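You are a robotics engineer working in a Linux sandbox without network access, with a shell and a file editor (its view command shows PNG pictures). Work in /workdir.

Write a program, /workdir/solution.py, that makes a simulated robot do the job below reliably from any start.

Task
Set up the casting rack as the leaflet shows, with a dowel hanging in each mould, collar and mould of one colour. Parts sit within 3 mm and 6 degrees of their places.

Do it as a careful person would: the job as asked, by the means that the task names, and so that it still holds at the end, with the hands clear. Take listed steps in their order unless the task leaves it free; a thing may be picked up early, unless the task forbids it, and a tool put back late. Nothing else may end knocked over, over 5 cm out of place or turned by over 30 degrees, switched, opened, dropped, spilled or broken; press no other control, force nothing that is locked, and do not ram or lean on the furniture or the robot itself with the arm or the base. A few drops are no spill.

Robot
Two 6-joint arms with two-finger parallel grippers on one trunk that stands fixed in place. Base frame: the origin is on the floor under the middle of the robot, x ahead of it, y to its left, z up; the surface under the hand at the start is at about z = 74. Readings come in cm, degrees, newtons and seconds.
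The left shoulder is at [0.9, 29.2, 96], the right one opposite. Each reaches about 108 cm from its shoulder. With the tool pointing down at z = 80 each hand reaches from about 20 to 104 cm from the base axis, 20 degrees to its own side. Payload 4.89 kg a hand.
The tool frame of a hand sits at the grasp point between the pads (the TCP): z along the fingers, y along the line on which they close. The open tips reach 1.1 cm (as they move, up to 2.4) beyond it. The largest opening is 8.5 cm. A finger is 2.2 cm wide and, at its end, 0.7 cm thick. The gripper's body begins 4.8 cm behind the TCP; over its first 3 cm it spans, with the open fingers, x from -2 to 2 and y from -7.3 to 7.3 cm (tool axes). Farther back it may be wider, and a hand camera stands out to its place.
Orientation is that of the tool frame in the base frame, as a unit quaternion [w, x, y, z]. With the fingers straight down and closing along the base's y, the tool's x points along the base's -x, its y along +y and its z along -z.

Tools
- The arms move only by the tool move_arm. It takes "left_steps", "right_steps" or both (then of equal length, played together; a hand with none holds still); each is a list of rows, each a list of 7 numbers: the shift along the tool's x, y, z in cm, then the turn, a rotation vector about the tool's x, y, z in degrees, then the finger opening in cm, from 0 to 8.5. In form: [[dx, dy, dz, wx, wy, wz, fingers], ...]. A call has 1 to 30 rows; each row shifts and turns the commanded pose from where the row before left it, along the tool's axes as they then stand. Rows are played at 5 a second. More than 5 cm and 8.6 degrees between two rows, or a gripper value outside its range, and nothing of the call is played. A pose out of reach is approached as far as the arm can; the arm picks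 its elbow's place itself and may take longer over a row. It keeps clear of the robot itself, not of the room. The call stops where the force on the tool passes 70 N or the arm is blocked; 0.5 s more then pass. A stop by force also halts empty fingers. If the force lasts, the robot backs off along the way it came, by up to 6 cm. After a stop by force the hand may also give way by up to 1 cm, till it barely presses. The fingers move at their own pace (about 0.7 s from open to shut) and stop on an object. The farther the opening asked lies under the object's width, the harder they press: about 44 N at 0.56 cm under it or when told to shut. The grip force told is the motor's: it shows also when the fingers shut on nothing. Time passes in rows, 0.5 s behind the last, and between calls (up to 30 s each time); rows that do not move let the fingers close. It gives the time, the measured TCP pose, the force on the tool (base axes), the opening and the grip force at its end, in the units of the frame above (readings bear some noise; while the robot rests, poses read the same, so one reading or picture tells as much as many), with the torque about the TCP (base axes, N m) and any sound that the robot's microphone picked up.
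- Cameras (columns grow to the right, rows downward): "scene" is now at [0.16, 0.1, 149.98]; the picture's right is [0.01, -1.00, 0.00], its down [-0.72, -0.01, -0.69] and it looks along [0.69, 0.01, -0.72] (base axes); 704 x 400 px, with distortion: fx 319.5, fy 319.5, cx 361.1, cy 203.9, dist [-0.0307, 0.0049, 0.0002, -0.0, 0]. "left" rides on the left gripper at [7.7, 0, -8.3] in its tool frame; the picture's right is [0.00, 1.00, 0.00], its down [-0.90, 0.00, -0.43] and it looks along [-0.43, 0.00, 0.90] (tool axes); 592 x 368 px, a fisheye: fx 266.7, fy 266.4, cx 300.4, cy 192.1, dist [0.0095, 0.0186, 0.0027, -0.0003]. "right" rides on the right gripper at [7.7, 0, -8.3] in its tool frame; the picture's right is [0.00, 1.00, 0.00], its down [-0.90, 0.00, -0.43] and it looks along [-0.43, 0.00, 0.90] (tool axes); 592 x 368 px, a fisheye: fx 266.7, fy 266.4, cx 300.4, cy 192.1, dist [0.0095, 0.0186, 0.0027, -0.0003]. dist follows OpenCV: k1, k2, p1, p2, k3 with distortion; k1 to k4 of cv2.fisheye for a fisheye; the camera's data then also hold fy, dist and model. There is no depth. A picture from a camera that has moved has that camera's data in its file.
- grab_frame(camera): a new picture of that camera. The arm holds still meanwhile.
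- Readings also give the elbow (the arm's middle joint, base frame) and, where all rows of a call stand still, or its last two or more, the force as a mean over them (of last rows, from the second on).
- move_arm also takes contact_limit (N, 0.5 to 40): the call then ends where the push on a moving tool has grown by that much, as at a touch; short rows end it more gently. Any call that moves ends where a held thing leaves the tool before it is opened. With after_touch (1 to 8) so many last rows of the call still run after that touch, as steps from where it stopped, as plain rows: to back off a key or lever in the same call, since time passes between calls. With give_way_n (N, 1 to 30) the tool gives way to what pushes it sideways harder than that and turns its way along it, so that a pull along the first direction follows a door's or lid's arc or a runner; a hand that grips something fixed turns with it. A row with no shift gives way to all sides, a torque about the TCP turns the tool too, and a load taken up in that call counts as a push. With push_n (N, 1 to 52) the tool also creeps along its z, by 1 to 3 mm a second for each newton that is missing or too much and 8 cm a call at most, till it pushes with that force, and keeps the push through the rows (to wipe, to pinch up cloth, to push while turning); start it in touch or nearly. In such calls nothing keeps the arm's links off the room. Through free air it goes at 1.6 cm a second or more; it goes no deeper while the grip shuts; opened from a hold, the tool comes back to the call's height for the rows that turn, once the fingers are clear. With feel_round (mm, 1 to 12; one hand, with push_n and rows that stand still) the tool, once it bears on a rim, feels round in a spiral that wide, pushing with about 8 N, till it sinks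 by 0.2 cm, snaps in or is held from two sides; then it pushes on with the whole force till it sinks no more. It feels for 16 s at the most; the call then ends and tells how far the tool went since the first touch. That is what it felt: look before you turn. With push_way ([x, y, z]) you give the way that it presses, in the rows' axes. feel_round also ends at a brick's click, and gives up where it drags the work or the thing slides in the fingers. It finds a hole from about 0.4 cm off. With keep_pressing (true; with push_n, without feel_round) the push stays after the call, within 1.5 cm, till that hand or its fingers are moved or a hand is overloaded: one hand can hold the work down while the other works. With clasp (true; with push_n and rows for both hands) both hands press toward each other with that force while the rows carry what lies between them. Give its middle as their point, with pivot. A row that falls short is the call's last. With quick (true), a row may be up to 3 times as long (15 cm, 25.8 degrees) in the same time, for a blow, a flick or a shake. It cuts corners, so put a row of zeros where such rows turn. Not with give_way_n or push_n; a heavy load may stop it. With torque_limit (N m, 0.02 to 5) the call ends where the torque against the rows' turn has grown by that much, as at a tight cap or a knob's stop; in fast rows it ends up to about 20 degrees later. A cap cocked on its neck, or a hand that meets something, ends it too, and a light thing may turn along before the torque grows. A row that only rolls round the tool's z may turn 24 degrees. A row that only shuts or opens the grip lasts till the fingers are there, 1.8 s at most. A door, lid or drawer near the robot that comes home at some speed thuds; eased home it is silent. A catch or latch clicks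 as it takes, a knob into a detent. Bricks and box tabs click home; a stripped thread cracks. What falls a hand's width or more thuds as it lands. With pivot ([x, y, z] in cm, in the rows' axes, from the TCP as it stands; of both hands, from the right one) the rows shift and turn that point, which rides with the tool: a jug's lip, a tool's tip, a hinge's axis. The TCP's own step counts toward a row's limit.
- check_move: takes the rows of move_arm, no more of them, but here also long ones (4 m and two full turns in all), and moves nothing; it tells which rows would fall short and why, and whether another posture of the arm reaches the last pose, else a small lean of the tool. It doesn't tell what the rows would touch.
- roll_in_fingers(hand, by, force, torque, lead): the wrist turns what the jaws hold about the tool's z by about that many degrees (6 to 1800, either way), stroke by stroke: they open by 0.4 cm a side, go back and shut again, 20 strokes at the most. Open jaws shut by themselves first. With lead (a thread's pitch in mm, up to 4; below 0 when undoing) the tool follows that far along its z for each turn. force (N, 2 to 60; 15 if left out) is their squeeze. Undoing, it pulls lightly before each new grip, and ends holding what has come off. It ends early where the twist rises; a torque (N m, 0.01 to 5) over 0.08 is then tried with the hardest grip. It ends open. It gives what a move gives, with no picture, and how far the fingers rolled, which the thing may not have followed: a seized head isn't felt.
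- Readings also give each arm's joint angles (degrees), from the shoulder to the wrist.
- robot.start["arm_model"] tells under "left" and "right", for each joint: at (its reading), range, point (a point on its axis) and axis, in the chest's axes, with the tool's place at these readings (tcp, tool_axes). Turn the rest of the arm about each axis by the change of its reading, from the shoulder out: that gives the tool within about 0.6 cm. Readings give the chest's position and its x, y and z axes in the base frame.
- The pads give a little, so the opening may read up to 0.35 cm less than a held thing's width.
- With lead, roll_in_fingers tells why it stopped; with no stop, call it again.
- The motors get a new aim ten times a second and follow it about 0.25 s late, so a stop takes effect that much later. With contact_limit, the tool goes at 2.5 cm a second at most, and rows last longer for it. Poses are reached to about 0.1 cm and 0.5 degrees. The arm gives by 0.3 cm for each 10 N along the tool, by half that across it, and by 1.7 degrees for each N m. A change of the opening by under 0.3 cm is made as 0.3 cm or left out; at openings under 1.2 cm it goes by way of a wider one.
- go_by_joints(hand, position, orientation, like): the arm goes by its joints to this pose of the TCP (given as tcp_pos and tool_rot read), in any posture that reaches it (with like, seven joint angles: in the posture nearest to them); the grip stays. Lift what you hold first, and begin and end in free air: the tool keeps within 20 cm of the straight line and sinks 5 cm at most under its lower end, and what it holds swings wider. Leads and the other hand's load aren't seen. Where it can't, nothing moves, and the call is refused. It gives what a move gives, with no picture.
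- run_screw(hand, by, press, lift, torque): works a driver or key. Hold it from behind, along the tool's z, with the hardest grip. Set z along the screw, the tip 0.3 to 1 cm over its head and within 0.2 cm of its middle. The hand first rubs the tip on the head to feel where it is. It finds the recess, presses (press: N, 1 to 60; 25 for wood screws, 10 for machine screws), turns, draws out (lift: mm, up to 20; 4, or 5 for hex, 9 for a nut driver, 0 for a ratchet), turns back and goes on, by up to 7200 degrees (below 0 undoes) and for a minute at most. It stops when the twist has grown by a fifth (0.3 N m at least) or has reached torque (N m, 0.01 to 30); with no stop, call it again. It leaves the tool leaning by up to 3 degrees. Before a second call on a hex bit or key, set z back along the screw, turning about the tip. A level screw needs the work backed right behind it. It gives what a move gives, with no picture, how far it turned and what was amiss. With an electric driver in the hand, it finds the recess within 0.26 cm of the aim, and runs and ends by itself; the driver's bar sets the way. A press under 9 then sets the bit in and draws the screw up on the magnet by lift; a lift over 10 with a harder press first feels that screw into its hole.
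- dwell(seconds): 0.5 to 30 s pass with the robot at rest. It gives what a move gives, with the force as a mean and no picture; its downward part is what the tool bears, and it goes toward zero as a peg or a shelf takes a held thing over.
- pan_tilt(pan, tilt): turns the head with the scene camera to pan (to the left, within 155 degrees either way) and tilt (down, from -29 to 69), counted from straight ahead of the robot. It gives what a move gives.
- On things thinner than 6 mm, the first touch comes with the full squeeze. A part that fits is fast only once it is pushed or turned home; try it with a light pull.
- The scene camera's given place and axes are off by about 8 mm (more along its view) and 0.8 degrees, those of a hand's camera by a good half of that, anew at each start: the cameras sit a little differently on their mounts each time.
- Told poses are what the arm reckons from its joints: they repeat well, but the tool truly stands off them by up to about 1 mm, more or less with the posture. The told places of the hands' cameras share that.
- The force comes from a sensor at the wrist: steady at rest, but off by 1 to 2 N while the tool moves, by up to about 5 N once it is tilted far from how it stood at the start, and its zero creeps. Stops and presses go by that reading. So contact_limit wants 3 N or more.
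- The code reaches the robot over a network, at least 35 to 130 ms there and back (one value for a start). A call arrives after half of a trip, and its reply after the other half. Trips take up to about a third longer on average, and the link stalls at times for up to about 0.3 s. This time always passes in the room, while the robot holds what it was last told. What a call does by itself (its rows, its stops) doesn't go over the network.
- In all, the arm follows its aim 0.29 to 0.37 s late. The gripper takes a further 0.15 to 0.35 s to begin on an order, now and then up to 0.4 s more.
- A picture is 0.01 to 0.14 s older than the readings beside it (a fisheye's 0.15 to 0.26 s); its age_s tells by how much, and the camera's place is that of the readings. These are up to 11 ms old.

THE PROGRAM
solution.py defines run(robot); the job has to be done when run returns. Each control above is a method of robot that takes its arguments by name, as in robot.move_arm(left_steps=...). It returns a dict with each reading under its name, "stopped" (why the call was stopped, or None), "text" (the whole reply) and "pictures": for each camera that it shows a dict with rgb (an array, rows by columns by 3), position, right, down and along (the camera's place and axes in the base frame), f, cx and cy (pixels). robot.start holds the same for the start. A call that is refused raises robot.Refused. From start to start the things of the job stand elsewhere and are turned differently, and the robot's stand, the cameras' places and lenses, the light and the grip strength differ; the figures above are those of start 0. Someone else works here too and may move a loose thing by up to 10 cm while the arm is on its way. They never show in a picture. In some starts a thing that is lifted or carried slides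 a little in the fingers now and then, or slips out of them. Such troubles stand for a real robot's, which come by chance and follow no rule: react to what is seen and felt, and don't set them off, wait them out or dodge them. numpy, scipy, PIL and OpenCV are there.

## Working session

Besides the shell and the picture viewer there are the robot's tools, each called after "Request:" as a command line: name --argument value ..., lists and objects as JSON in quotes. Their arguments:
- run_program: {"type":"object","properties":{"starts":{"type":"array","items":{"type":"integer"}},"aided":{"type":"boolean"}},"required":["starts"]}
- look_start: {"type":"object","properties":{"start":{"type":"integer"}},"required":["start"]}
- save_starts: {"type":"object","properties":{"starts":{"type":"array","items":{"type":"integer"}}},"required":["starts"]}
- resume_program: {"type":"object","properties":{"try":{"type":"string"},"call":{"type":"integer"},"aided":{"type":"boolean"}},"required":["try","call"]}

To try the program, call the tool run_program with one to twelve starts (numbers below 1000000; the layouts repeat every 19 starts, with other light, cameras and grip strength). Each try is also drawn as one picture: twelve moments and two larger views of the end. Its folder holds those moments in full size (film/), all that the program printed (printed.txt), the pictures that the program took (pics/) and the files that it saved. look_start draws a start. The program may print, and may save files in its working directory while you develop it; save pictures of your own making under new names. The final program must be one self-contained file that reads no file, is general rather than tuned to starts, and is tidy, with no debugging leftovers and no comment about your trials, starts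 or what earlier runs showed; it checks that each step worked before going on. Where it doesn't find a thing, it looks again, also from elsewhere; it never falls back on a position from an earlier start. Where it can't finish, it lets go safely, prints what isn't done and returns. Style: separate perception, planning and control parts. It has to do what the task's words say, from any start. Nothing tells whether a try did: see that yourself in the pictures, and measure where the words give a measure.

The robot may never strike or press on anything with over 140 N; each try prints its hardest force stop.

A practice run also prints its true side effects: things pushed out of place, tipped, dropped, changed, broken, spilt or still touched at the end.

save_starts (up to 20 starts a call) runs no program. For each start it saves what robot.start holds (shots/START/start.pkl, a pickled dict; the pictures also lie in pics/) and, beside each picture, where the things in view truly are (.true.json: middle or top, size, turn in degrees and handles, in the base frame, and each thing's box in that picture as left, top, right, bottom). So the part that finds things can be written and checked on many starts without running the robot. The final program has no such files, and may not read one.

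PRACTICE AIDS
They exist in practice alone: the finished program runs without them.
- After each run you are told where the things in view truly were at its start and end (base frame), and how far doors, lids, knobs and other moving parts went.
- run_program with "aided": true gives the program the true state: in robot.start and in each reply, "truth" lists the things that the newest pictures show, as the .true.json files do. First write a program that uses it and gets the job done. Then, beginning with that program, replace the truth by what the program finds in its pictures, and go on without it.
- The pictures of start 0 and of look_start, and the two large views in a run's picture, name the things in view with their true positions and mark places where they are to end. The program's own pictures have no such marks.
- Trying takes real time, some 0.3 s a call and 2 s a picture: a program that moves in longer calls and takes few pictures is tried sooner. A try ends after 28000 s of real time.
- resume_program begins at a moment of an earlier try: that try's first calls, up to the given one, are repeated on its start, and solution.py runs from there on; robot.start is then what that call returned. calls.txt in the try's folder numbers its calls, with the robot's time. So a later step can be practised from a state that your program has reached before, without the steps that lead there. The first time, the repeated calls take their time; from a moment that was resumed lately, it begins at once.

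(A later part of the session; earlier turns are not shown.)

```bash
cd /workdir; cat src/30_perception.py
```

```text
# ---------------------------------------------------------------------------
# Perception: pictures
# ---------------------------------------------------------------------------

# Each material is a stretch in the plane of log(red / green) and log(blue / green), from lit to shaded.
HUES = {
    "table": ((-0.19, 0.17), (-0.27, 0.23)),
    "grey": ((-0.10, 0.11), (-0.11, 0.15)),
    "neutral": ((0.0, 0.0), (-0.02, 0.02)),
    "pine": ((0.08, -0.19), (0.24, -0.47)),
    "board": ((0.13, -0.12), (0.20, -0.20)),
    "walnut": ((0.26, -0.23), (0.44, -0.46)),
    "lime": ((-0.14, -0.55), (-0.24, -1.5)),
    "yellow": ((0.14, -0.8), (0.28, -2.2)),
    "teal": ((-0.62, 0.03), (-2.2, 0.05)),
    "purple": ((0.18, 0.32), (0.8, 1.15)),
    "pink": ((0.40, 0.19), (1.0, 0.42)),
}
MATERIALS = list(HUES) + ["white", "unseen"]
KINDRED = {"grey": ("neutral",), "white": ("neutral",), "walnut": ("board",), "pine": ("board",)}
HUE_RANGE, HUE_STEP = 2.5, 0.01
TABLE_RGB = np.array([76.5, 95.0, 115.3], np.float32)
DARK_LEVEL, WHITE_LEVEL = 45.0, 135.0
PAINT_CONTRAST = 30.0


def hue_table():
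    """The nearest material for every pair of colour ratios."""
    axis = np.arange(-HUE_RANGE, HUE_RANGE + HUE_STEP / 2, HUE_STEP)
    grid = np.stack(np.meshgrid(axis, axis, indexing="ij"), -1)
    gaps = []
    for a, b in np.array(list(HUES.values())):
        share = np.clip((grid - a) @ (b - a) / np.dot(b - a, b - a), 0, 1)
        gaps.append(np.linalg.norm(grid - a - share[..., None] * (b - a), axis=-1))
    return np.argmin(gaps, axis=0).astype(np.uint8)


HUE_TABLE = hue_table()


def painted_as(labels, colour):
    """Which labels a thing of this colour may show, in shade or in light thrown back by its surroundings."""
    return np.isin(labels, [MATERIALS.index(material) for material in (colour,) + KINDRED.get(colour, ())])


def sample(image, pixels, mode=cv2.INTER_LINEAR):
    """The image's values at a two-dimensional array of pixel positions."""
    return cv2.remap(image, pixels.astype(np.float32), None, mode, borderMode=cv2.BORDER_REPLICATE)


class Camera:
    """A hand camera: how it sits off its told mount, and how it renders the table's blue."""

    def __init__(self):
        self.error = Pose()
        self.table_rgb = None

    def balance(self, image):
        """The picture scaled so that the table has its reference colour."""
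        pixels = image[::3, ::3].reshape(-1, 3)
        first = self.table_rgb is None
        if first:
            blueness = np.log((pixels[:, 2] + 5) / (pixels[:, 0] + 5))
            bluish = (pixels[:, 1] > pixels[:, 0]) & (pixels[:, 2] > 1.08 * pixels[:, 1]) & (pixels[:, 1] > 40)
            chosen = pixels[bluish & (blueness > 0.24)]
            self.table_rgb = np.median(chosen, axis=0) if len(chosen) > 200 else TABLE_RGB
        table = pixels[classify(pixels * TABLE_RGB / self.table_rgb) == MATERIALS.index("table")]
        if len(table) > 0.06 * len(pixels):
            seen = np.median(table, axis=0)
            cast = self.table_rgb / self.table_rgb[1]
            self.table_rgb = seen[1] * (cast + (1.0 if first else 0.15) * (seen / seen[1] - cast))
        return image * (TABLE_RGB / self.table_rgb).astype(np.float32)


def classify(image):
    logs = np.log(image + 8)
    red, blue = [np.round((np.clip(logs[..., k] - logs[..., 1], -HUE_RANGE, HUE_RANGE) + HUE_RANGE) / HUE_STEP)
                 .astype(int) for k in (0, 2)]
    labels = HUE_TABLE[red, blue]
    pale = np.isin(labels, [MATERIALS.index("neutral"), MATERIALS.index("grey")])
    labels[pale & (image[..., 1] > WHITE_LEVEL)] = MATERIALS.index("white")
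    dull = np.isin(labels, [MATERIALS.index(material) for material in ("table", "neutral", "board", "pine")])
    labels[dull & (image[..., 1] < DARK_LEVEL)] = MATERIALS.index("grey")
    return labels


class View:
    """One picture of a hand's fisheye camera, with its gradients and its materials."""

    LENS_CIRCLE = 1.08

    def __init__(self, picture, camera, opening):
        u, _, vt = np.linalg.svd(np.stack([picture["right"], picture["down"], picture["along"]], 1))
        self.told = Pose(picture["position"], u @ vt)
        self.tool = self.told * CAMERA_MOUNT.inverse()
        self.camera, self.opening = camera, opening
        self.focal = np.array([picture["f"], picture["fy"]], float)
        self.centre = np.array([picture["cx"], picture["cy"]], float)
        self.distortion = np.array(picture["dist"], float)
        raw = np.asarray(picture["rgb"], np.float32)
        self.size = np.array(raw.shape[1::-1])
        self.image = camera.balance(cv2.GaussianBlur(raw, (0, 0), 0.6))
        self.labels = classify(cv2.GaussianBlur(self.image, (0, 0), 0.9))
        self.gx = cv2.Sobel(self.image, cv2.CV_32F, 1, 0, ksize=3) / 8
        self.gy = cv2.Sobel(self.image, cv2.CV_32F, 0, 1, ksize=3) / 8
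        tensor = np.stack([(a * b).sum(-1) for a, b in ((self.gx, self.gx), (self.gx, self.gy), (self.gy, self.gy))], -1)
        tensor = cv2.GaussianBlur(tensor, (0, 0), 0.8)
        self.edginess = tensor / (tensor[..., :1] + tensor[..., 2:] + 25.0)
        self.masks = {}

    @property
    def pose(self):
        return self.told * self.camera.error

    def project(self, points):
        local = self.pose.to_local(points)
        side = np.hypot(local[..., 0], local[..., 1]) + 1e-9
        angle = np.arctan2(side, local[..., 2])
        bent = angle * np.polyval(np.r_[self.distortion[::-1], 1.0], angle ** 2)
        return local[..., :2] * (bent / side)[..., None] * self.focal + self.centre

    def shows(self, points, bodies=(), margin=0.25):
        """Which points lie in the picture, hidden neither by the fingers nor by these bodies."""
        pixels, eye = self.project(points), self.pose.p
        shown = (pixels > 4).all(1) & (pixels < self.size - 5).all(1)
        shown &= np.linalg.norm((pixels - self.centre) / self.focal, axis=1) < self.LENS_CIRCLE
        for pose, solids in [(self.tool, finger_solids(self.opening))] + [(b.pose, b.shape.solids) for b in bodies]:
            local, local_eye = pose.to_local(points), pose.to_local(eye)
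            for solid in solids:
                shown &= ~solid.hides(local, local_eye, margin)
        return shown

    def materials(self, points, bodies=()):
        found = sample(self.labels, self.project(points)[None], cv2.INTER_NEAREST)[0]
        return np.where(self.shows(points, bodies, 0.1), found, MATERIALS.index("unseen"))

    def outline(self, body, others):
        """The visible edge samples of a body: points in its own frame, their pixels and the edges' normals there."""
        eye = body.pose.to_local(self.pose.p)
        edges = body.shape.edges(eye)
        lifted = edges[:, :3] + 0.25 * unit(eye - edges[:, :3])
        shown = self.shows(body.pose.to_world(lifted), others, 0.15)
        for solid in body.shape.solids:
            shown &= ~solid.hides(lifted, eye, -0.02)
        points, tangents = edges[shown, :3], edges[shown, 3:]
        pixels = self.project(body.pose.to_world(points))
        along = unit(self.project(body.pose.to_world(points + 0.01 * tangents)) - pixels)
        return points, pixels, along[:, ::-1] * (1, -1)

    def paint_mask(self, materials):
        """How much each pixel shows one of these materials, and the gradients of that."""
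        if materials not in self.masks:
            shown = np.isin(self.labels, [MATERIALS.index(material) for material in materials]).astype(np.float32)
            mask = cv2.GaussianBlur(shown, (0, 0), 0.7)
            self.masks[materials] = np.dstack([cv2.dilate(mask, np.ones((3, 3)))]
                                              + [cv2.Sobel(mask, cv2.CV_32F, *axis) / 8 for axis in ((1, 0), (0, 1))])
        return self.masks[materials]

    def nearest_edges(self, pixels, normals, reach, materials=()):
        """For each sample the offset along its normal to the likeliest edge, and a weight from 0 to 1.

        With materials, edges beside one of them are preferred, and their border counts as an edge even in shade.
        """
        steps = np.arange(-reach - 0.5, reach + 0.51, 0.5)
        slope = paint = 0
        for aside in (-1, 0, 1):
            spots = (pixels + aside * normals[:, ::-1] * (-1, 1))[:, None] + steps[:, None] * normals[:, None]
            slope = slope + sum(sample(gradient, spots, cv2.INTER_CUBIC) * normals[:, k, None, None]
                                for k, gradient in enumerate((self.gx, self.gy))) / 3
            if materials:
                paint = paint + sample(self.paint_mask(materials), spots) / 3
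        strength = np.linalg.norm(slope, axis=2)
        own = np.ones(strength.shape)
        if materials:
            strength = np.hypot(strength, PAINT_CONTRAST * (paint[..., 1:] * normals[:, None]).sum(2))
            own = 0.35 + 0.65 * (2 * paint[..., 0]).clip(0, 1) ** 2
        before, here, after = strength[:, :-2], strength[:, 1:-1], strength[:, 2:]
        merit = ((here >= before) & (here > after)) * np.sqrt(here) * own[:, 1:-1] * np.exp(-(steps[1:-1] / reach) ** 2)
        best = np.arange(len(pixels)), merit.argmax(1)
        bend = np.minimum(before[best] - 2 * here[best] + after[best], -1e-6)
        offsets = steps[1:-1][best[1]] + np.clip(0.25 * (before[best] - after[best]) / bend, -0.5, 0.5)
        return offsets, (merit[best] > 0) * np.clip((here[best] - 1.0) / 4.0, 0, 1)


# ---------------------------------------------------------------------------
# Perception: fitting the parts' edges to the pictures
# ---------------------------------------------------------------------------

PIXEL_NOISE = 0.8
FINE = (3, 2, 1.5, 1.5)
COARSE = (6, 4, 3, 2, 1.5, 1.5)
ON_TABLE = np.array([1.0, 1.0, 0, 0, 0, 10.0])

Evidence = namedtuple("Evidence", "edges paint count")


def adjust(apply, spread, body, views, others, reaches):
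    """Finds the step for apply() that lays the body's edges on those of the pictures.

    spread is how far each component of the step is expected to go; components with none stay at zero.
    """
    free = np.flatnonzero(spread)
    prior = np.diag(1 / spread[free] ** 2)
    step = np.zeros(len(spread))
    for reach in reaches:
        apply(step)
        matches = []
        for view in views:
            points, pixels, normals = view.outline(body, others)
            if len(points):
                matches.append((view, points, pixels, normals, *view.nearest_edges(pixels, normals, reach, body.materials)))
        if not matches:
            break
        offsets, trust = [np.concatenate([match[k] for match in matches]) for k in (4, 5)]
        slopes = []
        for k in free:
            apply(step + 1e-3 * np.eye(len(step))[k])
            slopes.append(np.concatenate([((view.project(body.pose.to_world(points)) - pixels) * normals).sum(1)
                                          for view, points, pixels, normals, _, _ in matches]) / 1e-3)
        slopes = np.stack(slopes, 1)
        change = np.zeros(len(free))
        for scale in (0.6 * reach, 0.35 * reach, 0.3 * reach):
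            weights = trust / (1 + ((offsets - slopes @ change) / scale) ** 2) / PIXEL_NOISE ** 2
            change = np.linalg.solve(slopes.T @ (slopes * weights[:, None]) + prior,
                                     slopes.T @ (weights * offsets) - prior @ step[free])
        step[free] += change
    apply(step)
    return step


def fit(body, views, others, spread, reaches=FINE, pivot=None):
    """A copy of the body, moved onto its edges. The freedom is given in the pivot's axes (the table's if none)."""
    pivot = pivot or Pose(body.middle)
    moved, carried = body.at(body.pose), pivot.inverse() * body.pose

    def apply(step):
        moved.pose = pivot.nudged(step) * carried

    adjust(apply, np.asarray(spread, float), moved, views, others, reaches)
    return moved


def evidence(body, views, others):
    """The shares of the body's visible edges and paint that the pictures bear out, and the count of edge samples."""
    hits, paint = [np.zeros(0)], [np.zeros(0)]
    for view in views:
        _, pixels, normals = view.outline(body, others)
        if len(pixels):
            tolerance = 0.55 + 0.05 * view.focal[0] / max(10, np.linalg.norm(body.middle - view.pose.p))
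            offsets, trust = view.nearest_edges(pixels, normals, 2, body.materials)
            hits.append(np.minimum(1, 2 * trust) * (np.abs(offsets) < tolerance))
        found = view.materials(body.pose.to_world(body.shape.painted), others)
        paint.append(painted_as(found[found != MATERIALS.index("unseen")], body.colour))
    hits, paint = np.concatenate(hits), np.concatenate(paint)
    return Evidence(hits.sum() / (len(hits) + 3), (paint.sum() + 0.5) / (len(paint) + 1), len(hits))


def convincing(found):
    return found.count >= 20 and found.edges > 0.55 and found.paint > 0.3


def scan(body, poses, shifts, views, others, paint_weight=0.4):
    """A copy of the body at the one of these poses, plus one of these shifts, that suits the pictures best."""
    best, best_score = body, -np.inf
    for pose in poses:
        trial = body.at(pose)
        edge_sum, edge_count, paint_sum, paint_count = np.zeros(len(shifts)), 10, 0, 2
        for view in views:
            points, _, normals = view.outline(trial, others)
            if len(points):
                tensor = sample(view.edginess, view.project(pose.to_world(points) + shifts[:, None]))
                across = np.stack([normals[:, 0] ** 2 - 0.3, 2 * normals.prod(1), normals[:, 1] ** 2 - 0.3], 1)
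                edge_sum, edge_count = edge_sum + (tensor * across).sum((1, 2)), edge_count + len(points)
            painted = pose.to_world(body.shape.painted)
            painted = painted[view.shows(painted, others, 0.1)]
            if len(painted):
                found = sample(view.labels, view.project(painted + shifts[:, None]), cv2.INTER_NEAREST)
                paint_sum = paint_sum + painted_as(found, body.colour).sum(1)
                paint_count += len(painted)
        scores = edge_sum / edge_count + paint_weight * paint_sum / paint_count
        if scores.max() > best_score:
            best, best_score = body.at(pose.shifted(shifts[scores.argmax()])), scores.max()
    return best


def shift_grid(a, b, reach, spacing):
    steps = np.arange(-reach, reach + spacing / 2, spacing)
    return np.array([i * a + j * b for i in steps for j in steps])


def turned(body, degrees):
    """The body's pose, turned about the vertical through its middle."""
    middle = body.middle
    return Pose(middle, about(EZ, degrees)) * body.pose.shifted(-middle)


def best_views(body, views, others, count):
    """Those of the views that show the most of the body from nearest."""
    def worth(view):
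        return len(view.outline(body, others)[0]) / np.linalg.norm(view.pose.p - body.middle) ** 1.5

    return sorted(views, key=worth, reverse=True)[:count]


def calibrate(base, cameras, views):
    """Fits the base's place and the cameras' mounts together. Returns the base."""
    first, errors = base.pose, [camera.error for camera in cameras]
    moved = base.at(first)

    def apply(step):
        moved.pose = first.nudged(step[:6])
        for k, camera in enumerate(cameras):
            camera.error = errors[k].nudged(step[6 * k + 6:6 * k + 12])

    spread = np.r_[ON_TABLE, np.tile([0.6, 0.6, 0.6, 0.5, 0.5, 0.5], len(cameras))]
    adjust(apply, spread, moved, views, (), (16, 14, 12, 10, 8, 6, 4, 3, 2, 2))
    return moved


# ---------------------------------------------------------------------------
# Perception: searching the table
# ---------------------------------------------------------------------------

class Chart:
    """What several views show in level slices over an area, on a grid."""

    CELL = 0.5

    def __init__(self, views, low, high):
        self.views = views
        self.origin = np.array(low, float)
        axes = [np.arange(a, b, self.CELL) for a, b in zip(low, high)]
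        self.cells = np.stack(np.meshgrid(*axes, indexing="ij"), -1)
        self.slices = {}

    def slice(self, height):
        """For each view the material that it shows at each cell, and how much that counts."""
        if height not in self.slices:
            points = np.dstack([self.cells, np.full(self.cells.shape[:2], TABLE_Z + height)])
            self.slices[height] = [
                (sample(view.labels, view.project(points), cv2.INTER_NEAREST),
                 view.shows(points.reshape(-1, 3)).reshape(points.shape[:2])
                 * (30 / np.linalg.norm(points - view.pose.p, axis=-1)) ** 2) for view in self.views]
        return self.slices[height]

    def share(self, material, height):
        layers = self.slice(round(height, 1))
        hits = sum((labels == MATERIALS.index(material)) * weight for labels, weight in layers)
        return (hits / (sum(weight for _, weight in layers) + 0.05)).astype(np.float32)

    def spots(self, shape, colour, rest, yaws, allowed, count):
        """Likely poses of a shape that rests so: where its sections show its colour and their surroundings don't."""
        heights = rest.to_world(shape.painted)[:, 2]
        heights = np.unique(np.round(np.percentile(heights, (15, 50, 85)), 1))
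        steps = self.CELL * np.arange(-int(shape.radius / self.CELL) - 4, int(shape.radius / self.CELL) + 5)
        patch = np.stack(np.meshgrid(steps, steps, [0.0], indexing="ij"), -1)[:, :, 0]
        shares = [self.share(colour, height) for height in heights]
        poses = [Pose(R=about(EZ, yaw)) * rest for yaw in yaws]
        scores = np.zeros((len(poses),) + self.cells.shape[:2])
        for score, pose in zip(scores, poses):
            for height, share in zip(heights, shares):
                gap = shape.distance(pose.to_local(patch + (height - 0.1) * EZ))
                inside, around = gap < 0.05, (gap > 0.4) & (gap < 1.5)
                kernel = inside / max(inside.sum(), 1) - 0.7 * around / around.sum()
                score += cv2.filter2D(share, -1, kernel.astype(np.float32)) / len(heights)
        best = scores.max(0) * allowed
        peaks = np.argwhere((best == ndimage.maximum_filter(best, 7)) & (best > 0.12))
        peaks = sorted(map(tuple, peaks), key=lambda cell: -best[cell])[:count]
        return [poses[scores[:, i, j].argmax()].shifted(np.r_[self.cells[i, j], TABLE_Z]) for i, j in peaks]


class Clutter:
    """The wooden stands and rests, carved out of the views and kept as a field of distances."""

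    LAYERS = 9

    def __init__(self, chart, allowed, bodies):
        self.origin = np.r_[chart.origin, TABLE_Z]
        taken = allowed & (chart.share("table", 0.0) < 0.5)
        volume = np.zeros(taken.shape + (self.LAYERS + 8,), bool)
        for layer in range(self.LAYERS):
            cells = chart.cells[taken]
            if not len(cells):
                break
            points = np.c_[cells, np.full(len(cells), TABLE_Z + layer * Chart.CELL)]
            found = np.array([view.materials(points, bodies) for view in chart.views])
            seen = found != MATERIALS.index("unseen")
            solid = seen & (found != MATERIALS.index("table")) & (found != MATERIALS.index("grey"))
            taken[taken] = solid.sum(0) > 0.85 * seen.sum(0)
            volume[..., layer] = taken = ndimage.binary_opening(taken, np.ones((2, 2)))
        volume[0, 0, 0] = True
        self.gaps = ((ndimage.distance_transform_edt(~volume) - 0.5) * Chart.CELL).astype(np.float32)

    def distance(self, points):
        cells = np.moveaxis((points - self.origin) / Chart.CELL, -1, 0)
        return ndimage.map_coordinates(self.gaps, cells, order=1, mode="nearest")


def resting(shape, attitude, lift=0.0):
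    """The pose of a shape that lies in this attitude on a level plane, with its middle over the origin."""
    middle = attitude @ shape.middle
    return Pose((-middle[0], -middle[1], lift - (shape.skin @ attitude.T)[:, 2].min()), attitude)


def find_table(chart):
    """The blue table top as its pose and its half sizes, with x pointing away from the robot."""
    blue = ndimage.binary_opening(chart.share("table", 0.0) > 0.5, iterations=2)
    regions, count = ndimage.label(ndimage.binary_dilation(blue, iterations=4))
    if not count:
        return None
    cells = chart.cells[blue & (regions == 1 + np.bincount(regions[regions > 0] - 1).argmax())]
    frame = Pose.flat(0, 0, TABLE_Z, wrap(cv2.minAreaRect(cells.astype(np.float32))[2], 90))
    low, high = np.percentile(cells @ frame.R[:2, :2], (0.1, 99.9), axis=0)
    return frame * Pose(np.r_[(low + high) / 2, 0]), (high - low) / 2 + Chart.CELL


def read_labels(base, views):
    """The colour of the label at each station of the base, and how clearly the least clear one shows."""
    votes = np.zeros((len(STATIONS), len(COLOURS)))
    for station, x in enumerate(RACK_MIDDLE + STATIONS):
        points = base.pose.to_world(line((x - 1.5, LABEL_Y, BASE_TOP), (x + 1.5, LABEL_Y, BASE_TOP), 6)[:, :3])
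        found = np.concatenate([view.materials(points) for view in views])
        found = found[found != MATERIALS.index("unseen")]
        votes[station] = [(found == MATERIALS.index(colour)).sum() / max(len(found), 1) for colour in COLOURS]
    stations = np.arange(len(STATIONS))
    order = max(itertools.permutations(stations), key=lambda order: votes[stations, order].sum())
    return [COLOURS[k] for k in order], votes[stations, order].min()


def find_base(chart):
    """The base's rough pose, from cameras that need not be calibrated yet."""
    best, best_score = None, 0.0
    everywhere = np.ones(chart.cells.shape[:2])
    for pose in chart.spots(BASE, "pine", resting(BASE, STANDING), np.arange(0, 180, 3), everywhere, 3):
        for half_turn in (0, 180):
            base = Body(BASE, pose * Pose.flat(0, 0, 0, half_turn), "pine")
            score = 0
            for view in best_views(base, chart.views, (), 2):
                seen = scan(base, [turned(base, a) for a in (-3, 0, 3)], shift_grid(EX, EY, 2.0, 0.4), [view], ())
                score += read_labels(seen, [view])[1] + evidence(seen, [view], ()).paint
            if score > best_score:
                best, best_score = base, score
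    return best if best_score > 1.2 else None


def find_leaflet(chart, base):
    """The leaflet, which leans back from a line behind the base."""
    behind = base.pose.to_local(np.dstack([chart.cells, np.zeros(chart.cells.shape[:2])]))[..., 1]
    away = np.sign(base.pose.R[0, 1])
    yaws = -90 + np.arange(-12, 12.1, 1.5)
    poses = chart.spots(LEAFLET_FOOT, "white", resting(LEAFLET_FOOT, STANDING), yaws, behind * away > 5, 1)
    return Body(LEAFLET, poses[0] * Pose(R=about(EX, -LEAFLET_LEAN))) if poses else None
```

```bash
cd /workdir; cat src/35_scene.py
```

```text
# ---------------------------------------------------------------------------
# Perception: what is where
# ---------------------------------------------------------------------------

AREA = (30, -70), (120, 75)
LEANING = np.array([1.0, 1.0, 0, 2.0, 2.0, 0])
SURE = 0.8
FREE = np.array([1.0, 1.0, 1.0, 8.0, 8.0, 8.0])


def usual_rests(shape):
    """The ways in which a part is laid out for the job."""
    if shape is BAR:
        return [resting(BAR, STANDING, lift) for lift in (BAR_REST_TOP, 0)] + [resting(BAR, about(EX, 24))]
    return [resting(shape, STANDING, DOWEL_STAND_FLOOR if shape is DOWEL else 0)]


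def fallen_rests(shape):
    """The ways in which a part may come to lie, on the table or on the base."""
    attitudes = {BAR: [ON_EDGE], DOWEL: [ON_SIDE], JACKET: [ON_SIDE], UPRIGHT: [ON_SIDE, ON_EDGE]}.get(
        shape, [ON_SIDE, ON_HEAD])
    return ([resting(shape, attitude) for attitude in attitudes]
            + [resting(shape, attitude, BASE_TOP) for attitude in attitudes + [STANDING]])


def yaws_to_try(shape, rest):
    """The turns about the vertical that make a resting shape look different."""
    if not shape.period and abs(rest.R[2, 2]) > 0.99:
        return np.zeros(1)
    return np.arange(0, 180 if rest.tilt < 1 else 360, 3 if shape is BAR else 12)


def right_way_up(body):
    """The body with its z upward, if it is one that is the same either way."""
    if body.shape in (JACKET, BAR) and body.pose.tilt > 90:
        return body.at(body.pose * Pose(2 * body.shape.middle, ON_HEAD))
    return body


def merit(found):
    return (found.edges + 0.5 * found.paint) * convincing(found)


class Scene:
    """The base, the parts that are accounted for, and what has to be kept clear of."""

    def __init__(self, base, steps):
        self.base, self.steps = base, steps
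        self.parts = []
        self.fixtures = []
        self.table = None
        self.clutter = None
        self.last_loss = base.middle

    def bodies(self, *left_out):
        return [body for body in [self.base] + self.parts + self.fixtures if body not in left_out]

    def loose(self, shape, colour):
        return [part for part in self.parts if (part.shape, part.colour, part.seat) == (shape, colour, None)]

    def due_seats(self):
        """The empty seats of the first of the leaflet's steps that isn't complete."""
        empty = [[seat for seat in seats if not seat.part] for seats in self.steps]
        return next(filter(None, empty), [])

    def missing(self):
        """The kinds of part of which some aren't accounted for, with their number."""
        counts = [(shape, colour, count - sum((part.shape, part.colour) == (shape, colour) for part in self.parts))
                  for shape, colour, count in KIT]
        return [entry for entry in counts if entry[2] > 0]

    def on_table(self, places, margin=0.0):
        pose, half = self.table
        return (np.abs((places[..., :2] - pose.p[:2]) @ pose.R[:2, :2]) < half - margin).all(-1)

    def chart_room(self, chart):
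        """Finds the table and the leaflet, and fences off the wall behind and the neighbour's table."""
        self.table, leaflet = find_table(chart), find_leaflet(chart, self.base)
        if not self.table or not leaflet:
            return False
        pose, (depth, width) = self.table
        wall = plain("wall", Box((depth + 0.5, -width - 30, 0), (depth + 10, width + 30, 80)))
        neighbour = plain("next table", Box((-depth, -width - 40, -5), (depth, -width - 5, 10)))
        self.fixtures = [leaflet, Body(wall, pose), Body(neighbour, pose)]
        return True

    def chart_clutter(self, chart):
        self.clutter = Clutter(chart, self.on_table(chart.cells), self.bodies())

    def move_rack(self, pose):
        """Notes a new pose of the base; what sits in it goes along."""
        shift = pose * self.base.pose.inverse()
        for body in [self.base] + [part for part in self.parts if part.seat]:
            body.pose = shift * body.pose

    def forget(self, part):
        self.parts.remove(part)
        self.last_loss = part.middle
        if part.seat:
            part.seat.part = None

    def settle(self):
        """Gives each empty seat the loose part that sits in it, if any."""
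        for seat in itertools.chain(*self.steps):
            for part in self.loose(seat.shape, seat.colour):
                if not seat.part and seat.holds(part, self.base):
                    part.seat, seat.part = seat, part

    def search(self, chart):
        """Looks for the parts that aren't accounted for: in their seats, as laid out, and as they may have fallen."""
        for shape, colour, count in self.missing():
            guesses = self.guesses(chart, shape, colour, count, usual_rests(shape), shape is BAR)
            if sum(score > 1.2 for score, _ in guesses) < count:
                guesses += [(0.95 * score, body) for score, body in self.seat_guesses(chart.views, shape, colour)
                            + self.guesses(chart, shape, colour, count, fallen_rests(shape), True) if self.borne(body)]
            for score, body in sorted(guesses, key=lambda guess: -guess[0]):
                apart = all(np.linalg.norm(body.middle - part.middle) > 2 for part in self.parts if part.shape is shape)
                if score and count and apart:
                    self.parts.append(right_way_up(body))
                    count -= 1
        self.settle()

    def seat_guesses(self, views, shape, colour):
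        """Bodies fitted in and on the seats for this shape, each with its merit."""
        others, found = self.bodies(), []
        for seat in itertools.chain(*self.steps):
            if seat.shape is shape and not seat.part:
                for share in (0, 0.5, 1):
                    body = Body(shape, (self.base.pose * seat.place).shifted(share * seat.depth * EZ), colour)
                    near = best_views(body, views, others, 4)
                    body = fit(body, near, others, FREE, COARSE if share else FINE)
                    found.append((merit(evidence(body, near, others)), body))
        return found

    def guesses(self, chart, shape, colour, count, rests, free):
        """Bodies fitted at the likeliest spots of a chart, each with its merit."""
        others, found = self.bodies(), []
        allowed = self.on_table(chart.cells, -1.0)
        for rest in rests:
            yaws = yaws_to_try(shape, rest)
            turns = [0] if len(yaws) == 1 else (-3, -1.5, 0, 1.5, 3) if shape is BAR else np.arange(-16, 17, 4)
            if shape is UPRIGHT and rest.tilt < 1:
                turns = np.arange(-90, 90, 10)
            for pose in chart.spots(shape, colour, rest, yaws, allowed, count + 1 + (count > 1)):
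                body = Body(shape, pose, colour)
                views = best_views(body, chart.views, others, 4 if free else 3)
                body = scan(body, [turned(body, angle) for angle in turns], shift_grid(EX, EY, 1.2, 0.2), views, others)
                if free:
                    body = fit(body, views, others, FREE, COARSE)
                else:
                    body = fit(body, views, others, LEANING if shape is DOWEL else ON_TABLE)
                if self.has_room(body):
                    found.append((merit(evidence(body, views, others)), body))
        return found

    def has_room(self, body):
        """Whether a body could be there: over the table, and neither in a fixture nor floating high."""
        skin = body.skin
        clear = all(fixture.distance(skin).min() > -0.8 for fixture in self.fixtures)
        return clear and -0.5 < skin[:, 2].min() - TABLE_Z < PIN_TOP + 1

    def borne(self, body):
        """Whether a body has something under it to rest on."""
        skin = body.skin
        return min([skin[:, 2].min() - TABLE_Z] + [other.distance(skin).min() for other in self.bodies()]
                   + ([self.clutter.distance(skin).min()] if self.clutter else [])) < 0.5

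    def sighting(self, body, view, reach=1.0):
        """The body as this view shows it, if it is within reach of where it was believed to be; else None."""
        others = self.bodies(body)
        spread = LEANING if body.shape is DOWEL and body.standing else ON_TABLE
        seen = fit(body, [view], others, spread)
        found = evidence(seen, [view], others)
        if found.edges < SURE and reach:
            turns = np.arange(-2, 3) * 6 / body.shape.radius if body.shape.period or not body.standing else [0]
            shifted = scan(body, [turned(body, angle) for angle in turns], shift_grid(EX, EY, reach, 0.1),
                           [view], others, 0.1)
            shifted = fit(shifted, [view], others, spread)
            better = evidence(shifted, [view], others)
            if better.edges > found.edges + 0.05:
                seen, found = shifted, better
        return seen if convincing(found) and (reach or found.edges > SURE - 0.05 and found.count > 40) else None

    def base_anew(self, views):
        """The base as these views show it, wherever that is; else None."""
        rough = find_base(Chart(views, *AREA))
        if not rough:
            return None
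        others = [part for part in self.parts if not part.seat]
        base = scan(rough, [turned(rough, angle) for angle in range(-3, 4)], shift_grid(EX, EY, 2.0, 0.2), views, others)
        base = fit(base, views, others, ON_TABLE, COARSE)
        return base if evidence(base, views, others).edges > SURE - 0.1 else None

    def unseated(self, views):
        """The parts that these views no longer show in their seats."""
        amiss = []
        for part in self.parts:
            others = self.bodies(part)
            seen = fit(part, views, others, LEANING if part.shape is DOWEL else ON_TABLE)
            found = evidence(seen, views, others)
            log("   inspect", part, np.round(found, 2), (seen.middle - (self.base.pose * part.seat.place).to_world(part.shape.middle)).round(2), round(seen.pose.tilt, 1))  # dev
            if found.count >= 40 and not (convincing(found) and part.seat.holds(seen, self.base)):
                amiss.append(part)
        return amiss

    def gone(self, views):
        """The loose parts whose place these views show bare."""
        absent = []
        for part in self.parts:
            near = [view for view in views if np.linalg.norm(part.middle - view.pose.p) < 36]
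            if near and not part.seat:
                painted, others = part.pose.to_world(part.shape.painted), self.bodies(part)
                found = np.concatenate([view.materials(painted, others) for view in near])
                bare = (found == MATERIALS.index("table")).sum()
                if bare > max(3, 0.4 * (found != MATERIALS.index("unseen")).sum()):
                    if not any(self.sighting(part, view) for view in near):
                        absent.append(part)
        return absent

    def held(self, part, view, grip):
        """The part as this view shows it between the fingers, where it was last held by this grip; else None.

        One view tells distance poorly, so the part is taken to be as far away as before unless it has clearly slid.
        """
        others = self.bodies(part)
        expected = part.at(view.tool * grip.inverse())
        pads = view.tool * Pose((0, 0, fingertip(view.opening) - PAD_DEPTH))
        ray = pads.to_local(view.pose.p)
        sight_line = pads * Pose(R=about(EY, np.degrees(np.arctan2(-ray[0], -ray[2]))))
        lean = 1.0 if part.shape is DOWEL or not expected.standing else 0.2
        firm = fit(expected, [view], others, (0.05, 0.1, 0, 1.0, lean, 1.0), FINE, sight_line)
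        swung = fit(expected, [view], others, (0.2, 0.15, 0, 1.0, 3.0, 1.0), COARSE, sight_line)
        span = 60 / part.shape.radius + 6
        swings = [pads * Pose(R=about(EY, angle)) * pads.inverse() * expected.pose
                  for angle in np.linspace(-span, span, 25)]
        scanned = scan(expected, swings, shift_grid(pads.R[:, 0], pads.R[:, 2], 1.5, 0.1), [view], others, 0.1)
        slid = [fit(body, [view], others, (0.4, 0.15, 0.4, 1.0, 4.0, 1.0), FINE, pads) for body in (swung, scanned)]
        candidates = [firm, swung] + slid
        scores = np.array([evidence(body, [view], others).edges for body in candidates]) + (0.07, 0.02, 0, 0)
        log("   scores", scores.round(2))  # dev
        return candidates[scores.argmax()] if scores.max() > 0.5 else None
```

```bash
cd /workdir; cat src/40_planning.py src/50_control.py
```

```text
# ---------------------------------------------------------------------------
# Planning: the arm and the room it needs
# ---------------------------------------------------------------------------

SIDES = {"left": 1, "right": -1}
SHOULDER = np.array([6.0, 42.0, 96.0])
ARM_SPAN, ARM_OFFSET, KNUCKLE, WRIST_TO_TCP = 81.7, 13.4, 10.0, 24.2
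JOINT_RADIUS, FOREARM_RADIUS, FLANGE_RADIUS = 6.3, 4.8, 4.2
ROLL_LIMIT, LEAN_LIMIT, TILT_LIMIT = 165.0, 55.0, 56.0
POINTING_DOWN = np.diag([-1.0, 1.0, -1.0])
ROW_SHIFT, ROW_TURN = 3.0, 7.0
TRAVEL_HEIGHT = 13.5

PALM_POINTS = np.vstack([solid.surface(1.6) for solid in (
    Box((6.3, -1.8, -12.0), (9.8, 1.8, -8.3)), Box((-5.7, -1.6, -12.0), (-3.2, 1.6, -8.5)),
    Box((-1.9, -1.5, -4.9), (1.9, 1.5, -4.8)), Rod(3.7, -12.0, -9.5))])


def tool_attitude(yaw=0.0, pitch=0.0, roll=0.0):
    """The tool's axes: at zero it points down with the camera toward the robot; pitch swings the fingers ahead."""
    return about(EZ, yaw) @ about(EY, -pitch) @ about(EX, roll) @ POINTING_DOWN


def tool_pose(x, y, height, yaw=0.0, pitch=0.0):
    return Pose((x, y, TABLE_Z + height), tool_attitude(yaw, pitch))


def hand_points(opening):
    """Points on the fingers, and points on the rest of the hand, in the tool frame."""
    solids = finger_solids(opening)
    fingers = np.vstack([solid.surface(0.8) for solid in solids[0::4] + solids[1::4]])
    links = np.vstack([solid.surface(1.7) for solid in solids[2::4] + solids[3::4]])
    return fingers, np.vstack([links, PALM_POINTS])


def carried(points, tools):
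    """Points of the tool frame for each of several tool poses."""
    return np.array([tool.to_world(points) for tool in tools])


class Postures:
    """How an arm stands for each of several tool poses."""

    def __init__(self, hand, tools):
        side, axes = SIDES[hand], np.array([tool.R for tool in tools])
        x, y, z = axes.transpose(2, 0, 1)
        wrist = np.array([tool.p for tool in tools]) - WRIST_TO_TCP * z
        shoulder = SHOULDER * (1, side, 1)
        flat = (wrist - shoulder)[:, :2]
        heading = np.arctan2(flat[:, 1], flat[:, 0]) + side * np.arcsin(ARM_OFFSET / np.hypot(*flat.T).clip(20))
        across = np.stack([-np.sin(heading), np.cos(heading), 0 * heading], 1)
        link = unit(np.cross(z, across))
        knuckle = wrist - KNUCKLE * link
        forearm_end = knuckle + side * ARM_OFFSET * across
        span = np.linalg.norm(forearm_end - shoulder, axis=1)
        elbow = (forearm_end + shoulder) / 2 + np.sqrt((ARM_SPAN ** 2 - span ** 2).clip(0))[:, None] / 2 * EZ
        self.slack = ARM_SPAN - span
        self.roll = np.degrees(np.arctan2((link * y).sum(1), -(link * x).sum(1)))
        self.unwound_yaw = np.degrees(heading) - self.roll
        lean = np.degrees(np.arcsin((across * z).sum(1)))
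        self.possible = ((self.slack > 0.8) & (span > 25) & (np.abs(self.roll) < ROLL_LIMIT)
                         & (np.abs(lean) < LEAN_LIMIT) & (-z[:, 2] > np.cos(np.radians(TILT_LIMIT + 8))))
        forearm = unit(elbow - forearm_end)
        self.balls = np.stack([wrist, knuckle, (knuckle + forearm_end) / 2, forearm_end, forearm_end + 8 * forearm,
                               forearm_end + 16 * forearm, wrist + 6 * z, wrist + 10 * z], 1)
        self.radii = np.repeat([JOINT_RADIUS, FOREARM_RADIUS, FLANGE_RADIUS], [4, 2, 2])


def gaps(points, bodies, reach=3.0):
    """Each point's distance from the nearest of the bodies, as far as reach."""
    flat = points.reshape(-1, 3)
    nearest = np.full(len(flat), reach)
    low, high = flat.min(0), flat.max(0)
    for body in bodies:
        skin = body.skin
        near_low, near_high = skin.min(0) - reach - 0.2, skin.max(0) + reach + 0.2
        if (near_low < high).all() and (near_high > low).all():
            near = ((flat > near_low) & (flat < near_high)).all(1)
            nearest[near] = np.minimum(nearest[near], body.distance(flat[near]))
    return nearest.reshape(points.shape[:-1])


def arm_room(postures, bodies):
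    """For each posture the least distance of the wrist and forearm from the table and the bodies."""
    nearest = np.minimum(gaps(postures.balls, bodies, 12.0), postures.balls[..., 2] - TABLE_Z)
    return (nearest - postures.radii).min(1)


def crowding(room, needed, ample):
    """A cost that is nil with ample room, grows as it dwindles, and is infinite below what is needed."""
    return np.where(room < needed, np.inf, (1 - (room - needed) / (ample - needed)).clip(0) ** 2)


def upward(tool):
    """The way in which the hand leaves a part: as steeply as the pads allow."""
    return unit(EZ - tool.R[2, 1] * tool.R[:, 1])


# ---------------------------------------------------------------------------
# Planning: grips
# ---------------------------------------------------------------------------

# The ways to hold each part: the jaws' turn about its axis, its width there, and how low on it the pads may reach.
Hold = namedtuple("Hold", "turn width floor")
HOLDS = {
    LEVEL: [Hold(0, 2.8, 0.8)],
    JACKET: [Hold(0, 4.95, 1.4)],
    MOULD: [Hold(0, 4.8, 3.7)],
    UPRIGHT: [Hold(0, 3.6, 7.0), Hold(90, 1.8, 7.0)],
    BAR: [Hold(0, 3.0, 0.2)],
    DOWEL: [Hold(0, 1.78, 9.45)],
}
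APPROACH_MARGINS = 2.0, 1.1
RELEASE_MARGIN = 0.9
PAD_OVER_TABLE = 0.15

# grip is the tool's pose in the part's frame; the part is set down turned by twist about its own axis, and is
# let go shortfall above its place where the pads reach too low on it to go all the way.
Transfer = namedtuple("Transfer", "cost hand part width opening grip twist shortfall")


def pad_corners(width):
    tip = fingertip(width)
    return np.array([(i * PAD_WIDTH / 2, j * (width / 2 + 0.8), tip) for i in (-1, 1) for j in (-1, 1)])


def basic_grip(shape, hold, pitch, offset):
    """The tool's pose in a part's frame with the pads on its axis, as low as the hold allows."""
    c, s = np.cos(np.radians(pitch)), abs(np.sin(np.radians(pitch)))
    if abs(pitch) <= TILT_LIMIT:
        height = hold.floor + PAD_DEPTH * c + PAD_WIDTH / 2 * s
    else:
        height = {MOULD: 4.0, DOWEL: 10.0}.get(shape, shape.middle[2])
    pads = Pose((offset, 0, height), tool_attitude(hold.turn, pitch))
    return pads * Pose((0, 0, PAD_DEPTH - fingertip(hold.width)))


def twists(shape, pose):
    """The turns about its own axis that leave a part looking the same; for a lying one, those with level jaws."""
    if shape.period:
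        return np.arange(0, 360, shape.period)
    level = np.degrees(np.arctan2(pose.R[2, 1], pose.R[2, 0]))
    return level + np.array([0, 180]) if abs(pose.R[2, 2]) < 0.98 else np.arange(0, 360, 15) - pose.yaw


def off_the_table(pose, grip, hold):
    """The grip, drawn back as far as is needed to keep the fingertips over the table."""
    tool = pose * grip
    lack = TABLE_Z + PAD_OVER_TABLE - tool.to_world(pad_corners(hold.width + APPROACH_MARGINS[1]))[:, 2].min()
    if lack <= 0:
        return grip
    sideways = np.hypot(*pose.R[:2, 2]) * (pose.R[:, 2] @ tool.R[:, 2] < -0.5)
    return pose.inverse() * tool.shifted(lack * (upward(tool) / upward(tool)[2] - 0.6 * sideways * pose.R[:, 2]))


class Planner:
    """Chooses hands, grips and paths for a scene."""

    def __init__(self, scene):
        self.scene = scene

    def hand_costs(self, body, tools, opening, others, supports):
        """How tight it is for the hand at each of these poses round a body; the fingers may skim its supports."""
        fingers, rest = [carried(points, tools) for points in hand_points(opening)]
        lifts = np.array([2.0 * upward(tool) for tool in tools])[:, None]
        fingers, rest = np.hstack([fingers, fingers[:, ::3] + lifts]), np.hstack([rest, rest[:, ::3] + lifts])
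        rest_room = np.minimum(gaps(rest, others + supports), rest[..., 2] - TABLE_Z).min(1)
        clutter_room = self.scene.clutter.distance(np.hstack([fingers, rest])).min(1)
        return (3 * crowding(gaps(fingers, others).min(1), 0.2, 1.2) + 3 * crowding(rest_room, 0.6, 2.5)
                + crowding(gaps(rest, [body]).min(1), 0.3, 1.0)
                + np.where(gaps(fingers, supports).min(1) < 0.0, np.inf, 0)
                + 4 * (1 - clutter_room).clip(0, 2) ** 2)

    def arm_costs(self, hand, tools):
        """How hard it is for an arm to be at each of these poses and to rise from there, and its wrist's roll."""
        postures = Postures(hand, tools)
        raised = Postures(hand, [tool.shifted(TRAVEL_HEIGHT * EZ) for tool in tools])
        room = arm_room(postures, self.scene.bodies())
        costs = (3 * crowding(np.minimum(postures.slack, raised.slack), 0.8, 5.0) + 3 * crowding(room, 1.0, 4.0)
                 + (postures.roll / 180) ** 2)
        return np.where(postures.possible & raised.possible, costs, np.inf), postures.roll

    def stances(self, body, grip, hold, opening, others, supports):
        """The ways to stand round a body with a grip: twist, the grip so twisted, and cost and roll for each hand."""
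        options = [(twist, off_the_table(body.pose, Pose.flat(0, 0, 0, twist) * grip, hold))
                   for twist in twists(body.shape, body.pose)]
        options = [(twist, grip) for twist, grip in options
                   if angle_between((body.pose * grip).R[:, 2], -EZ) <= TILT_LIMIT
                   and abs((body.pose * grip).R[2, 1]) < 0.6]
        if not options:
            return [], {}
        tools = [body.pose * grip for _, grip in options]
        arms = {hand: self.arm_costs(hand, tools) for hand in HANDS}
        costs = np.array([(angle_between(tool.R[:, 2], -EZ) / 30) ** 2 for tool in tools])
        useful = np.flatnonzero(np.isfinite(np.minimum(*[cost for cost, _ in arms.values()])))
        if len(useful):
            costs[useful] += self.hand_costs(body, [tools[k] for k in useful], opening, others, supports)
        return options, {hand: (cost + costs, roll) for hand, (cost, roll) in arms.items()}

    def transfer(self, part, target, supports=()):
        """The best way to bring a part to a target pose with one grip, or None."""
        scene, placed = self.scene, part.at(target)
        supports = [scene.base] + list(supports)
        others = scene.bodies(part, *supports)
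        if gaps(placed.skin, [body for body in others if not body.seat]).min() < 0.2:
            return None
        under = [body for body in supports + others if body.distance(part.skin).min() < 0.3]
        around = scene.bodies(part, *under)
        pitches = sorted(np.arange(-140, 141, 10.0) if part.shape is not BAR else (-20, -10, 0, 10, 20), key=abs)
        offsets = (0, -1.7, 1.7, -3.4, 3.4) if part.shape is BAR else (0,)
        best = None
        for pitch, hold, offset in itertools.product(pitches, HOLDS[part.shape], offsets):
            handicap = 0.3 * abs(offset) + 0.5 * (pitch < 0)
            if best and best.cost < handicap + 2 * (pitch / 30) ** 2 * (part.standing and placed.standing):
                continue
            grip = basic_grip(part.shape, hold, pitch, offset)
            for extra, margin in enumerate(APPROACH_MARGINS):
                takes, take_costs = self.stances(part, grip, hold, hold.width + margin, around, under)
                if takes and any(np.isfinite(take_costs[hand][0]).any() for hand in HANDS):
                    break
            else:
                continue
            lowest = min((taken.to_world(pad_corners(hold.width))[:, 2]).min() for _, taken in takes)
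            shortfall = max(0.0, hold.floor - lowest) * placed.standing
            raised = placed.at(target.shifted(shortfall * EZ))
            puts, put_costs = self.stances(raised, grip, hold, hold.width + RELEASE_MARGIN, others, supports)
            for hand in HANDS if puts else ():
                (take, take_roll), (put, put_roll) = take_costs[hand], put_costs[hand]
                costs = take[:, None] + put + np.abs(take_roll[:, None] - put_roll) / 180 + handicap + extra
                i, j = np.unravel_index(costs.argmin(), costs.shape)
                if costs[i, j] < (best.cost if best else np.inf):
                    best = Transfer(costs[i, j], hand, part, hold.width, hold.width + margin, takes[i][1],
                                    puts[j][0] - takes[i][0], shortfall)
        return best

    def next_move(self, seats):
        """The place and the transfer to go on with, or None.

        A part goes straight to its seat if it can. Else what lies in the way is moved aside, or else the part itself
        is set down anew for a better grip.
        """
        scene, wanted = self.scene, []
        for seat in seats[::-1] if seats[0].shape in (JACKET, UPRIGHT) else seats:
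            parts, supports = scene.loose(seat.shape, seat.colour), [support.part for support in seat.supports]
            if all(supports):
                transfers = [self.transfer(part, seat.target(scene.base), supports) for part in parts]
                if any(transfers):
                    return seat, min(filter(None, transfers), key=lambda transfer: transfer.cost)
                wanted += parts
        places = np.vstack([(scene.base.pose * seat.place).to_world(seat.shape.skin) for seat in seats])
        strays = [part for part in scene.parts if not part.seat and part.distance(places).min() < 3.0]
        for part in dict.fromkeys(strays + wanted) if wanted else ():
            for spot in self.free_spots(part):
                transfer = self.transfer(part, spot.pose)
                if transfer:
                    return spot, transfer
        return None

    def free_spots(self, part):
        """Places on the table where a part has room: standing where it can, then lying."""
        scene, shape = self.scene, part.shape
        cells = shift_grid(EX, EY, 30, 2) + (scene.base.pose.p[0] - 6, 0, TABLE_Z)
        attitudes = [(STANDING, np.arange(0, 180, 45) if shape.period else [0])] * (shape is not DOWEL)
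        attitudes += [(ON_SIDE, np.arange(0, 360, 45))] * (shape is not BAR)
        for attitude, yaws in attitudes:
            for yaw in yaws:
                rest = Pose(R=about(EZ, yaw)) * resting(shape, attitude)
                points = cells[:, None] + rest.to_world(shape.skin[::len(shape.skin) // 24])
                room = np.minimum(gaps(points, scene.bodies(part), 8.0), scene.clutter.distance(points)).min(1)
                worth = room - 0.04 * np.linalg.norm(cells - part.middle, axis=1)
                fits = np.flatnonzero((room > 1.0) & scene.on_table(points, 5.0).all(1))
                for cell in fits[np.argsort(-worth[fits])][:12:6]:
                    yield Spot(rest.shifted(cells[cell]))

    def unloading(self, hand, load):
        """A spot for a held part and the twist to set it down with, or None."""
        part, hold = load.part, Hold(0, load.width, 0)
        for spot in itertools.chain(filter(None, [load.origin]), self.free_spots(part)):
            options, costs = self.stances(part.at(spot.pose), load.grip, hold, load.width + RELEASE_MARGIN,
                                          self.scene.bodies(part, self.scene.base), [self.scene.base])
            if options and np.isfinite(costs[hand][0]).any():
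                return spot, options[costs[hand][0].argmin()][0]
        return None

    # -----------------------------------------------------------------------
    # Paths
    # -----------------------------------------------------------------------

    def viewpoint(self, hand, wish):
        """A pose near the wished one, drawn toward the robot as far as reach and room demand, or None."""
        tools = [wish.shifted(-back * EX) for back in range(0, 30, 2)]
        postures, bodies = Postures(hand, tools), self.scene.bodies()
        room = np.minimum(gaps(carried(np.vstack(hand_points(WIDEST)), tools), bodies).min(1), arm_room(postures, bodies))
        return next(itertools.compress(tools, postures.possible & (postures.slack > 2) & (room > 2)), None)

    def route(self, hand, start, goal, opening, load):
        """Tool poses from start to goal as legs: straight up, across, and straight down; or None.

        An empty hand crosses above all the parts. A loaded one crosses as low as is clear, and stays at that height.
        """
        points = np.vstack([points[::3] for points in hand_points(opening)]
                           + ([load.grip.to_local(load.part.shape.skin)] if load else []))
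        bodies = self.scene.bodies(load and load.part)
        ends = [waypoint(hand, pose) for pose in (start, goal)]
        best = None
        for detour, vias in enumerate(detours(*ends)):
            level = [end * (1, 1, 0, 1, 1, 1) for end in [ends[0]] + vias + [ends[1]]]
            across = sweep(level)
            cloud = carried(points, across)
            lowest = TABLE_Z + (1.5 if load else TRAVEL_HEIGHT) - cloud[..., 2].min()
            for height in np.arange(max(lowest, start.p[2], goal.p[2]), TABLE_Z + 42, 1.0):
                cost = height + 4 * min(detour, 1) + 0.1 * detour
                if best and cost > best[0]:
                    break
                tools = [tool.shifted(height * EZ) for tool in across]
                postures, raised = Postures(hand, tools), cloud + height * EZ
                if (postures.possible.all() and arm_room(postures, bodies).min() > 1.0
                        and min(gaps(raised, bodies, 1.6).min(), self.scene.clutter.distance(raised).min()) > 1.2):
                    best = cost, tools
                    break
        if best:
            return [straight(start, best[1][0]), best[1][1:], [] if load else straight(best[1][-1], goal)]
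        return None


def waypoint(hand, pose):
    """A tool pose as place, yaw, pitch and roll, with the yaw wound as the wrist is."""
    yaw, pitch, roll = Rotation.from_matrix(pose.R @ POINTING_DOWN).as_euler("ZYX", degrees=True)
    unwound = Postures(hand, [pose]).unwound_yaw[0]
    return np.r_[pose.p, unwound + wrap(yaw - unwound), -pitch, roll]


def detours(a, b):
    """Lists of waypoints to go by: none, then ever nearer to the robot, where there is room to turn."""
    yield []
    for x in (min(a[0], b[0]) - 6, min(a[0], b[0]) - 14, 55):
        yield [np.r_[x, ((a + b) / 2)[1:]]]
        yield [np.r_[x, a[1:]], np.r_[x, b[1:]]]


def sweep(waypoints):
    """Tool poses through these waypoints, a row apart."""
    rows = [waypoints[0]]
    for a, b in zip(waypoints, waypoints[1:]):
        count = int(np.ceil(max(np.linalg.norm((b - a)[:3]) / ROW_SHIFT, np.abs(b - a)[3:].sum() / ROW_TURN, 1)))
        rows += list(np.linspace(a, b, count + 1)[1:])
    return [Pose(row[:3], tool_attitude(*row[3:])) for row in rows]


def straight(a, b, shift=ROW_SHIFT):
    """Tool poses from a (left out) to b, no more than this shift apart."""
    step = a.step_to(b)
    count = int(np.ceil(max(np.linalg.norm(step[:3]) / shift, np.linalg.norm(step[3:]) / ROW_TURN) - 1e-6))
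    return [a.nudged(step * k / count) for k in range(1, count + 1)]
# ---------------------------------------------------------------------------
# Control: one arm
# ---------------------------------------------------------------------------

MOST_ROWS = 30
TOUCH = 5.0
GENTLE_ROW, GUARDED_ROW = 0.12, 0.5
SQUEEZE = 0.7
SETTLING = 0.3


class Setback(Exception):
    """A step didn't go as planned; the job looks again and goes on."""


class Load:
    """A part in a hand: its width there, the tool's pose in its frame, and where it was taken from."""

    def __init__(self, part, width, grip):
        self.part, self.width, self.grip = part, width, grip
        self.origin = Spot(part.pose, STAND_TOP - DOWEL_STAND_FLOOR)
        self.tries = 0


class Arm:
    """Moves one hand and takes its pictures. aim is the pose that the hand was last told to take."""

    def __init__(self, robot, hand):
        self.robot, self.hand = robot, hand
        self.camera = Camera()
        self.load = self.dropped = None
        self.note(robot.start)
        self.aim, self.asked = self.pose, min(self.opening, WIDEST)

    def note(self, reply):
        w, x, y, z = reply[self.hand + "_tool_rot"]
        self.pose = Pose(reply[self.hand + "_tcp_pos"], Rotation.from_quat([x, y, z, w]).as_matrix())
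        self.opening = reply[self.hand + "_grip_width"]
        self.force = np.array(reply[self.hand + "_force"])  # dev

    def play(self, poses, touch):
        """Plays poses as the rows of one call. Returns whether the hand got to the last one."""
        rows = [a.step_to(b).tolist() + [float(self.asked)] for a, b in zip([self.aim] + poses, poses)]
        try:
            reply = self.robot.move_arm(**{self.hand + "_steps": rows}, **({"contact_limit": touch} if touch else {}))
        except self.robot.Refused as refusal:
            raise Setback(f"a move was refused ({refusal})") from refusal
        self.note(reply)
        arrived = not reply["stopped"] and np.linalg.norm(self.pose.p - poses[-1].p) < 1.0
        if not arrived and "force on the tool changed" not in str(reply["stopped"]): log("   stop", self.hand, (reply["stopped"] or reply["text"])[:110], self.force, (self.pose.p - poses[-1].p).round(2))  # dev
        self.aim = poses[-1] if arrived else self.pose
        if self.load:
            part = self.load.part
            part.pose = self.aim * self.load.grip.inverse()
            if self.opening < self.load.width - SQUEEZE + 0.12:
                self.load, self.dropped = None, part
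                raise Setback(f"the {part} slipped out of the fingers")
        return arrived

    def follow(self, poses, touch=None):
        """Follows poses, with touch ending at a push of that size. Returns whether the hand went all the way."""
        return all(self.play(poses[first:first + MOST_ROWS], touch) for first in range(0, len(poses), MOST_ROWS))

    def move(self, poses, touch=None):
        if not self.follow(poses, touch):
            raise Setback(f"the {self.hand} arm was stopped on its way")

    def open(self, opening, then=()):
        """Sets the fingers' opening, and then follows these poses."""
        self.load, self.asked = None, min(opening, WIDEST)
        self.move([self.aim] * 2 + list(then))

    def close_on(self, width):
        """Shuts the fingers on a part of this width. Returns whether they hold such a one."""
        self.asked = width - SQUEEZE
        self.follow([self.aim] * 2)
        log("   grip", width, self.opening, self.force)  # dev
        return -0.5 < self.opening - width < 0.3

    def look(self):
        time.sleep(SETTLING)
        picture = self.robot.grab_frame(camera=self.hand)["pictures"][self.hand]
        view = View(picture, self.camera, self.opening)
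        self.aim = view.tool
        return view
```

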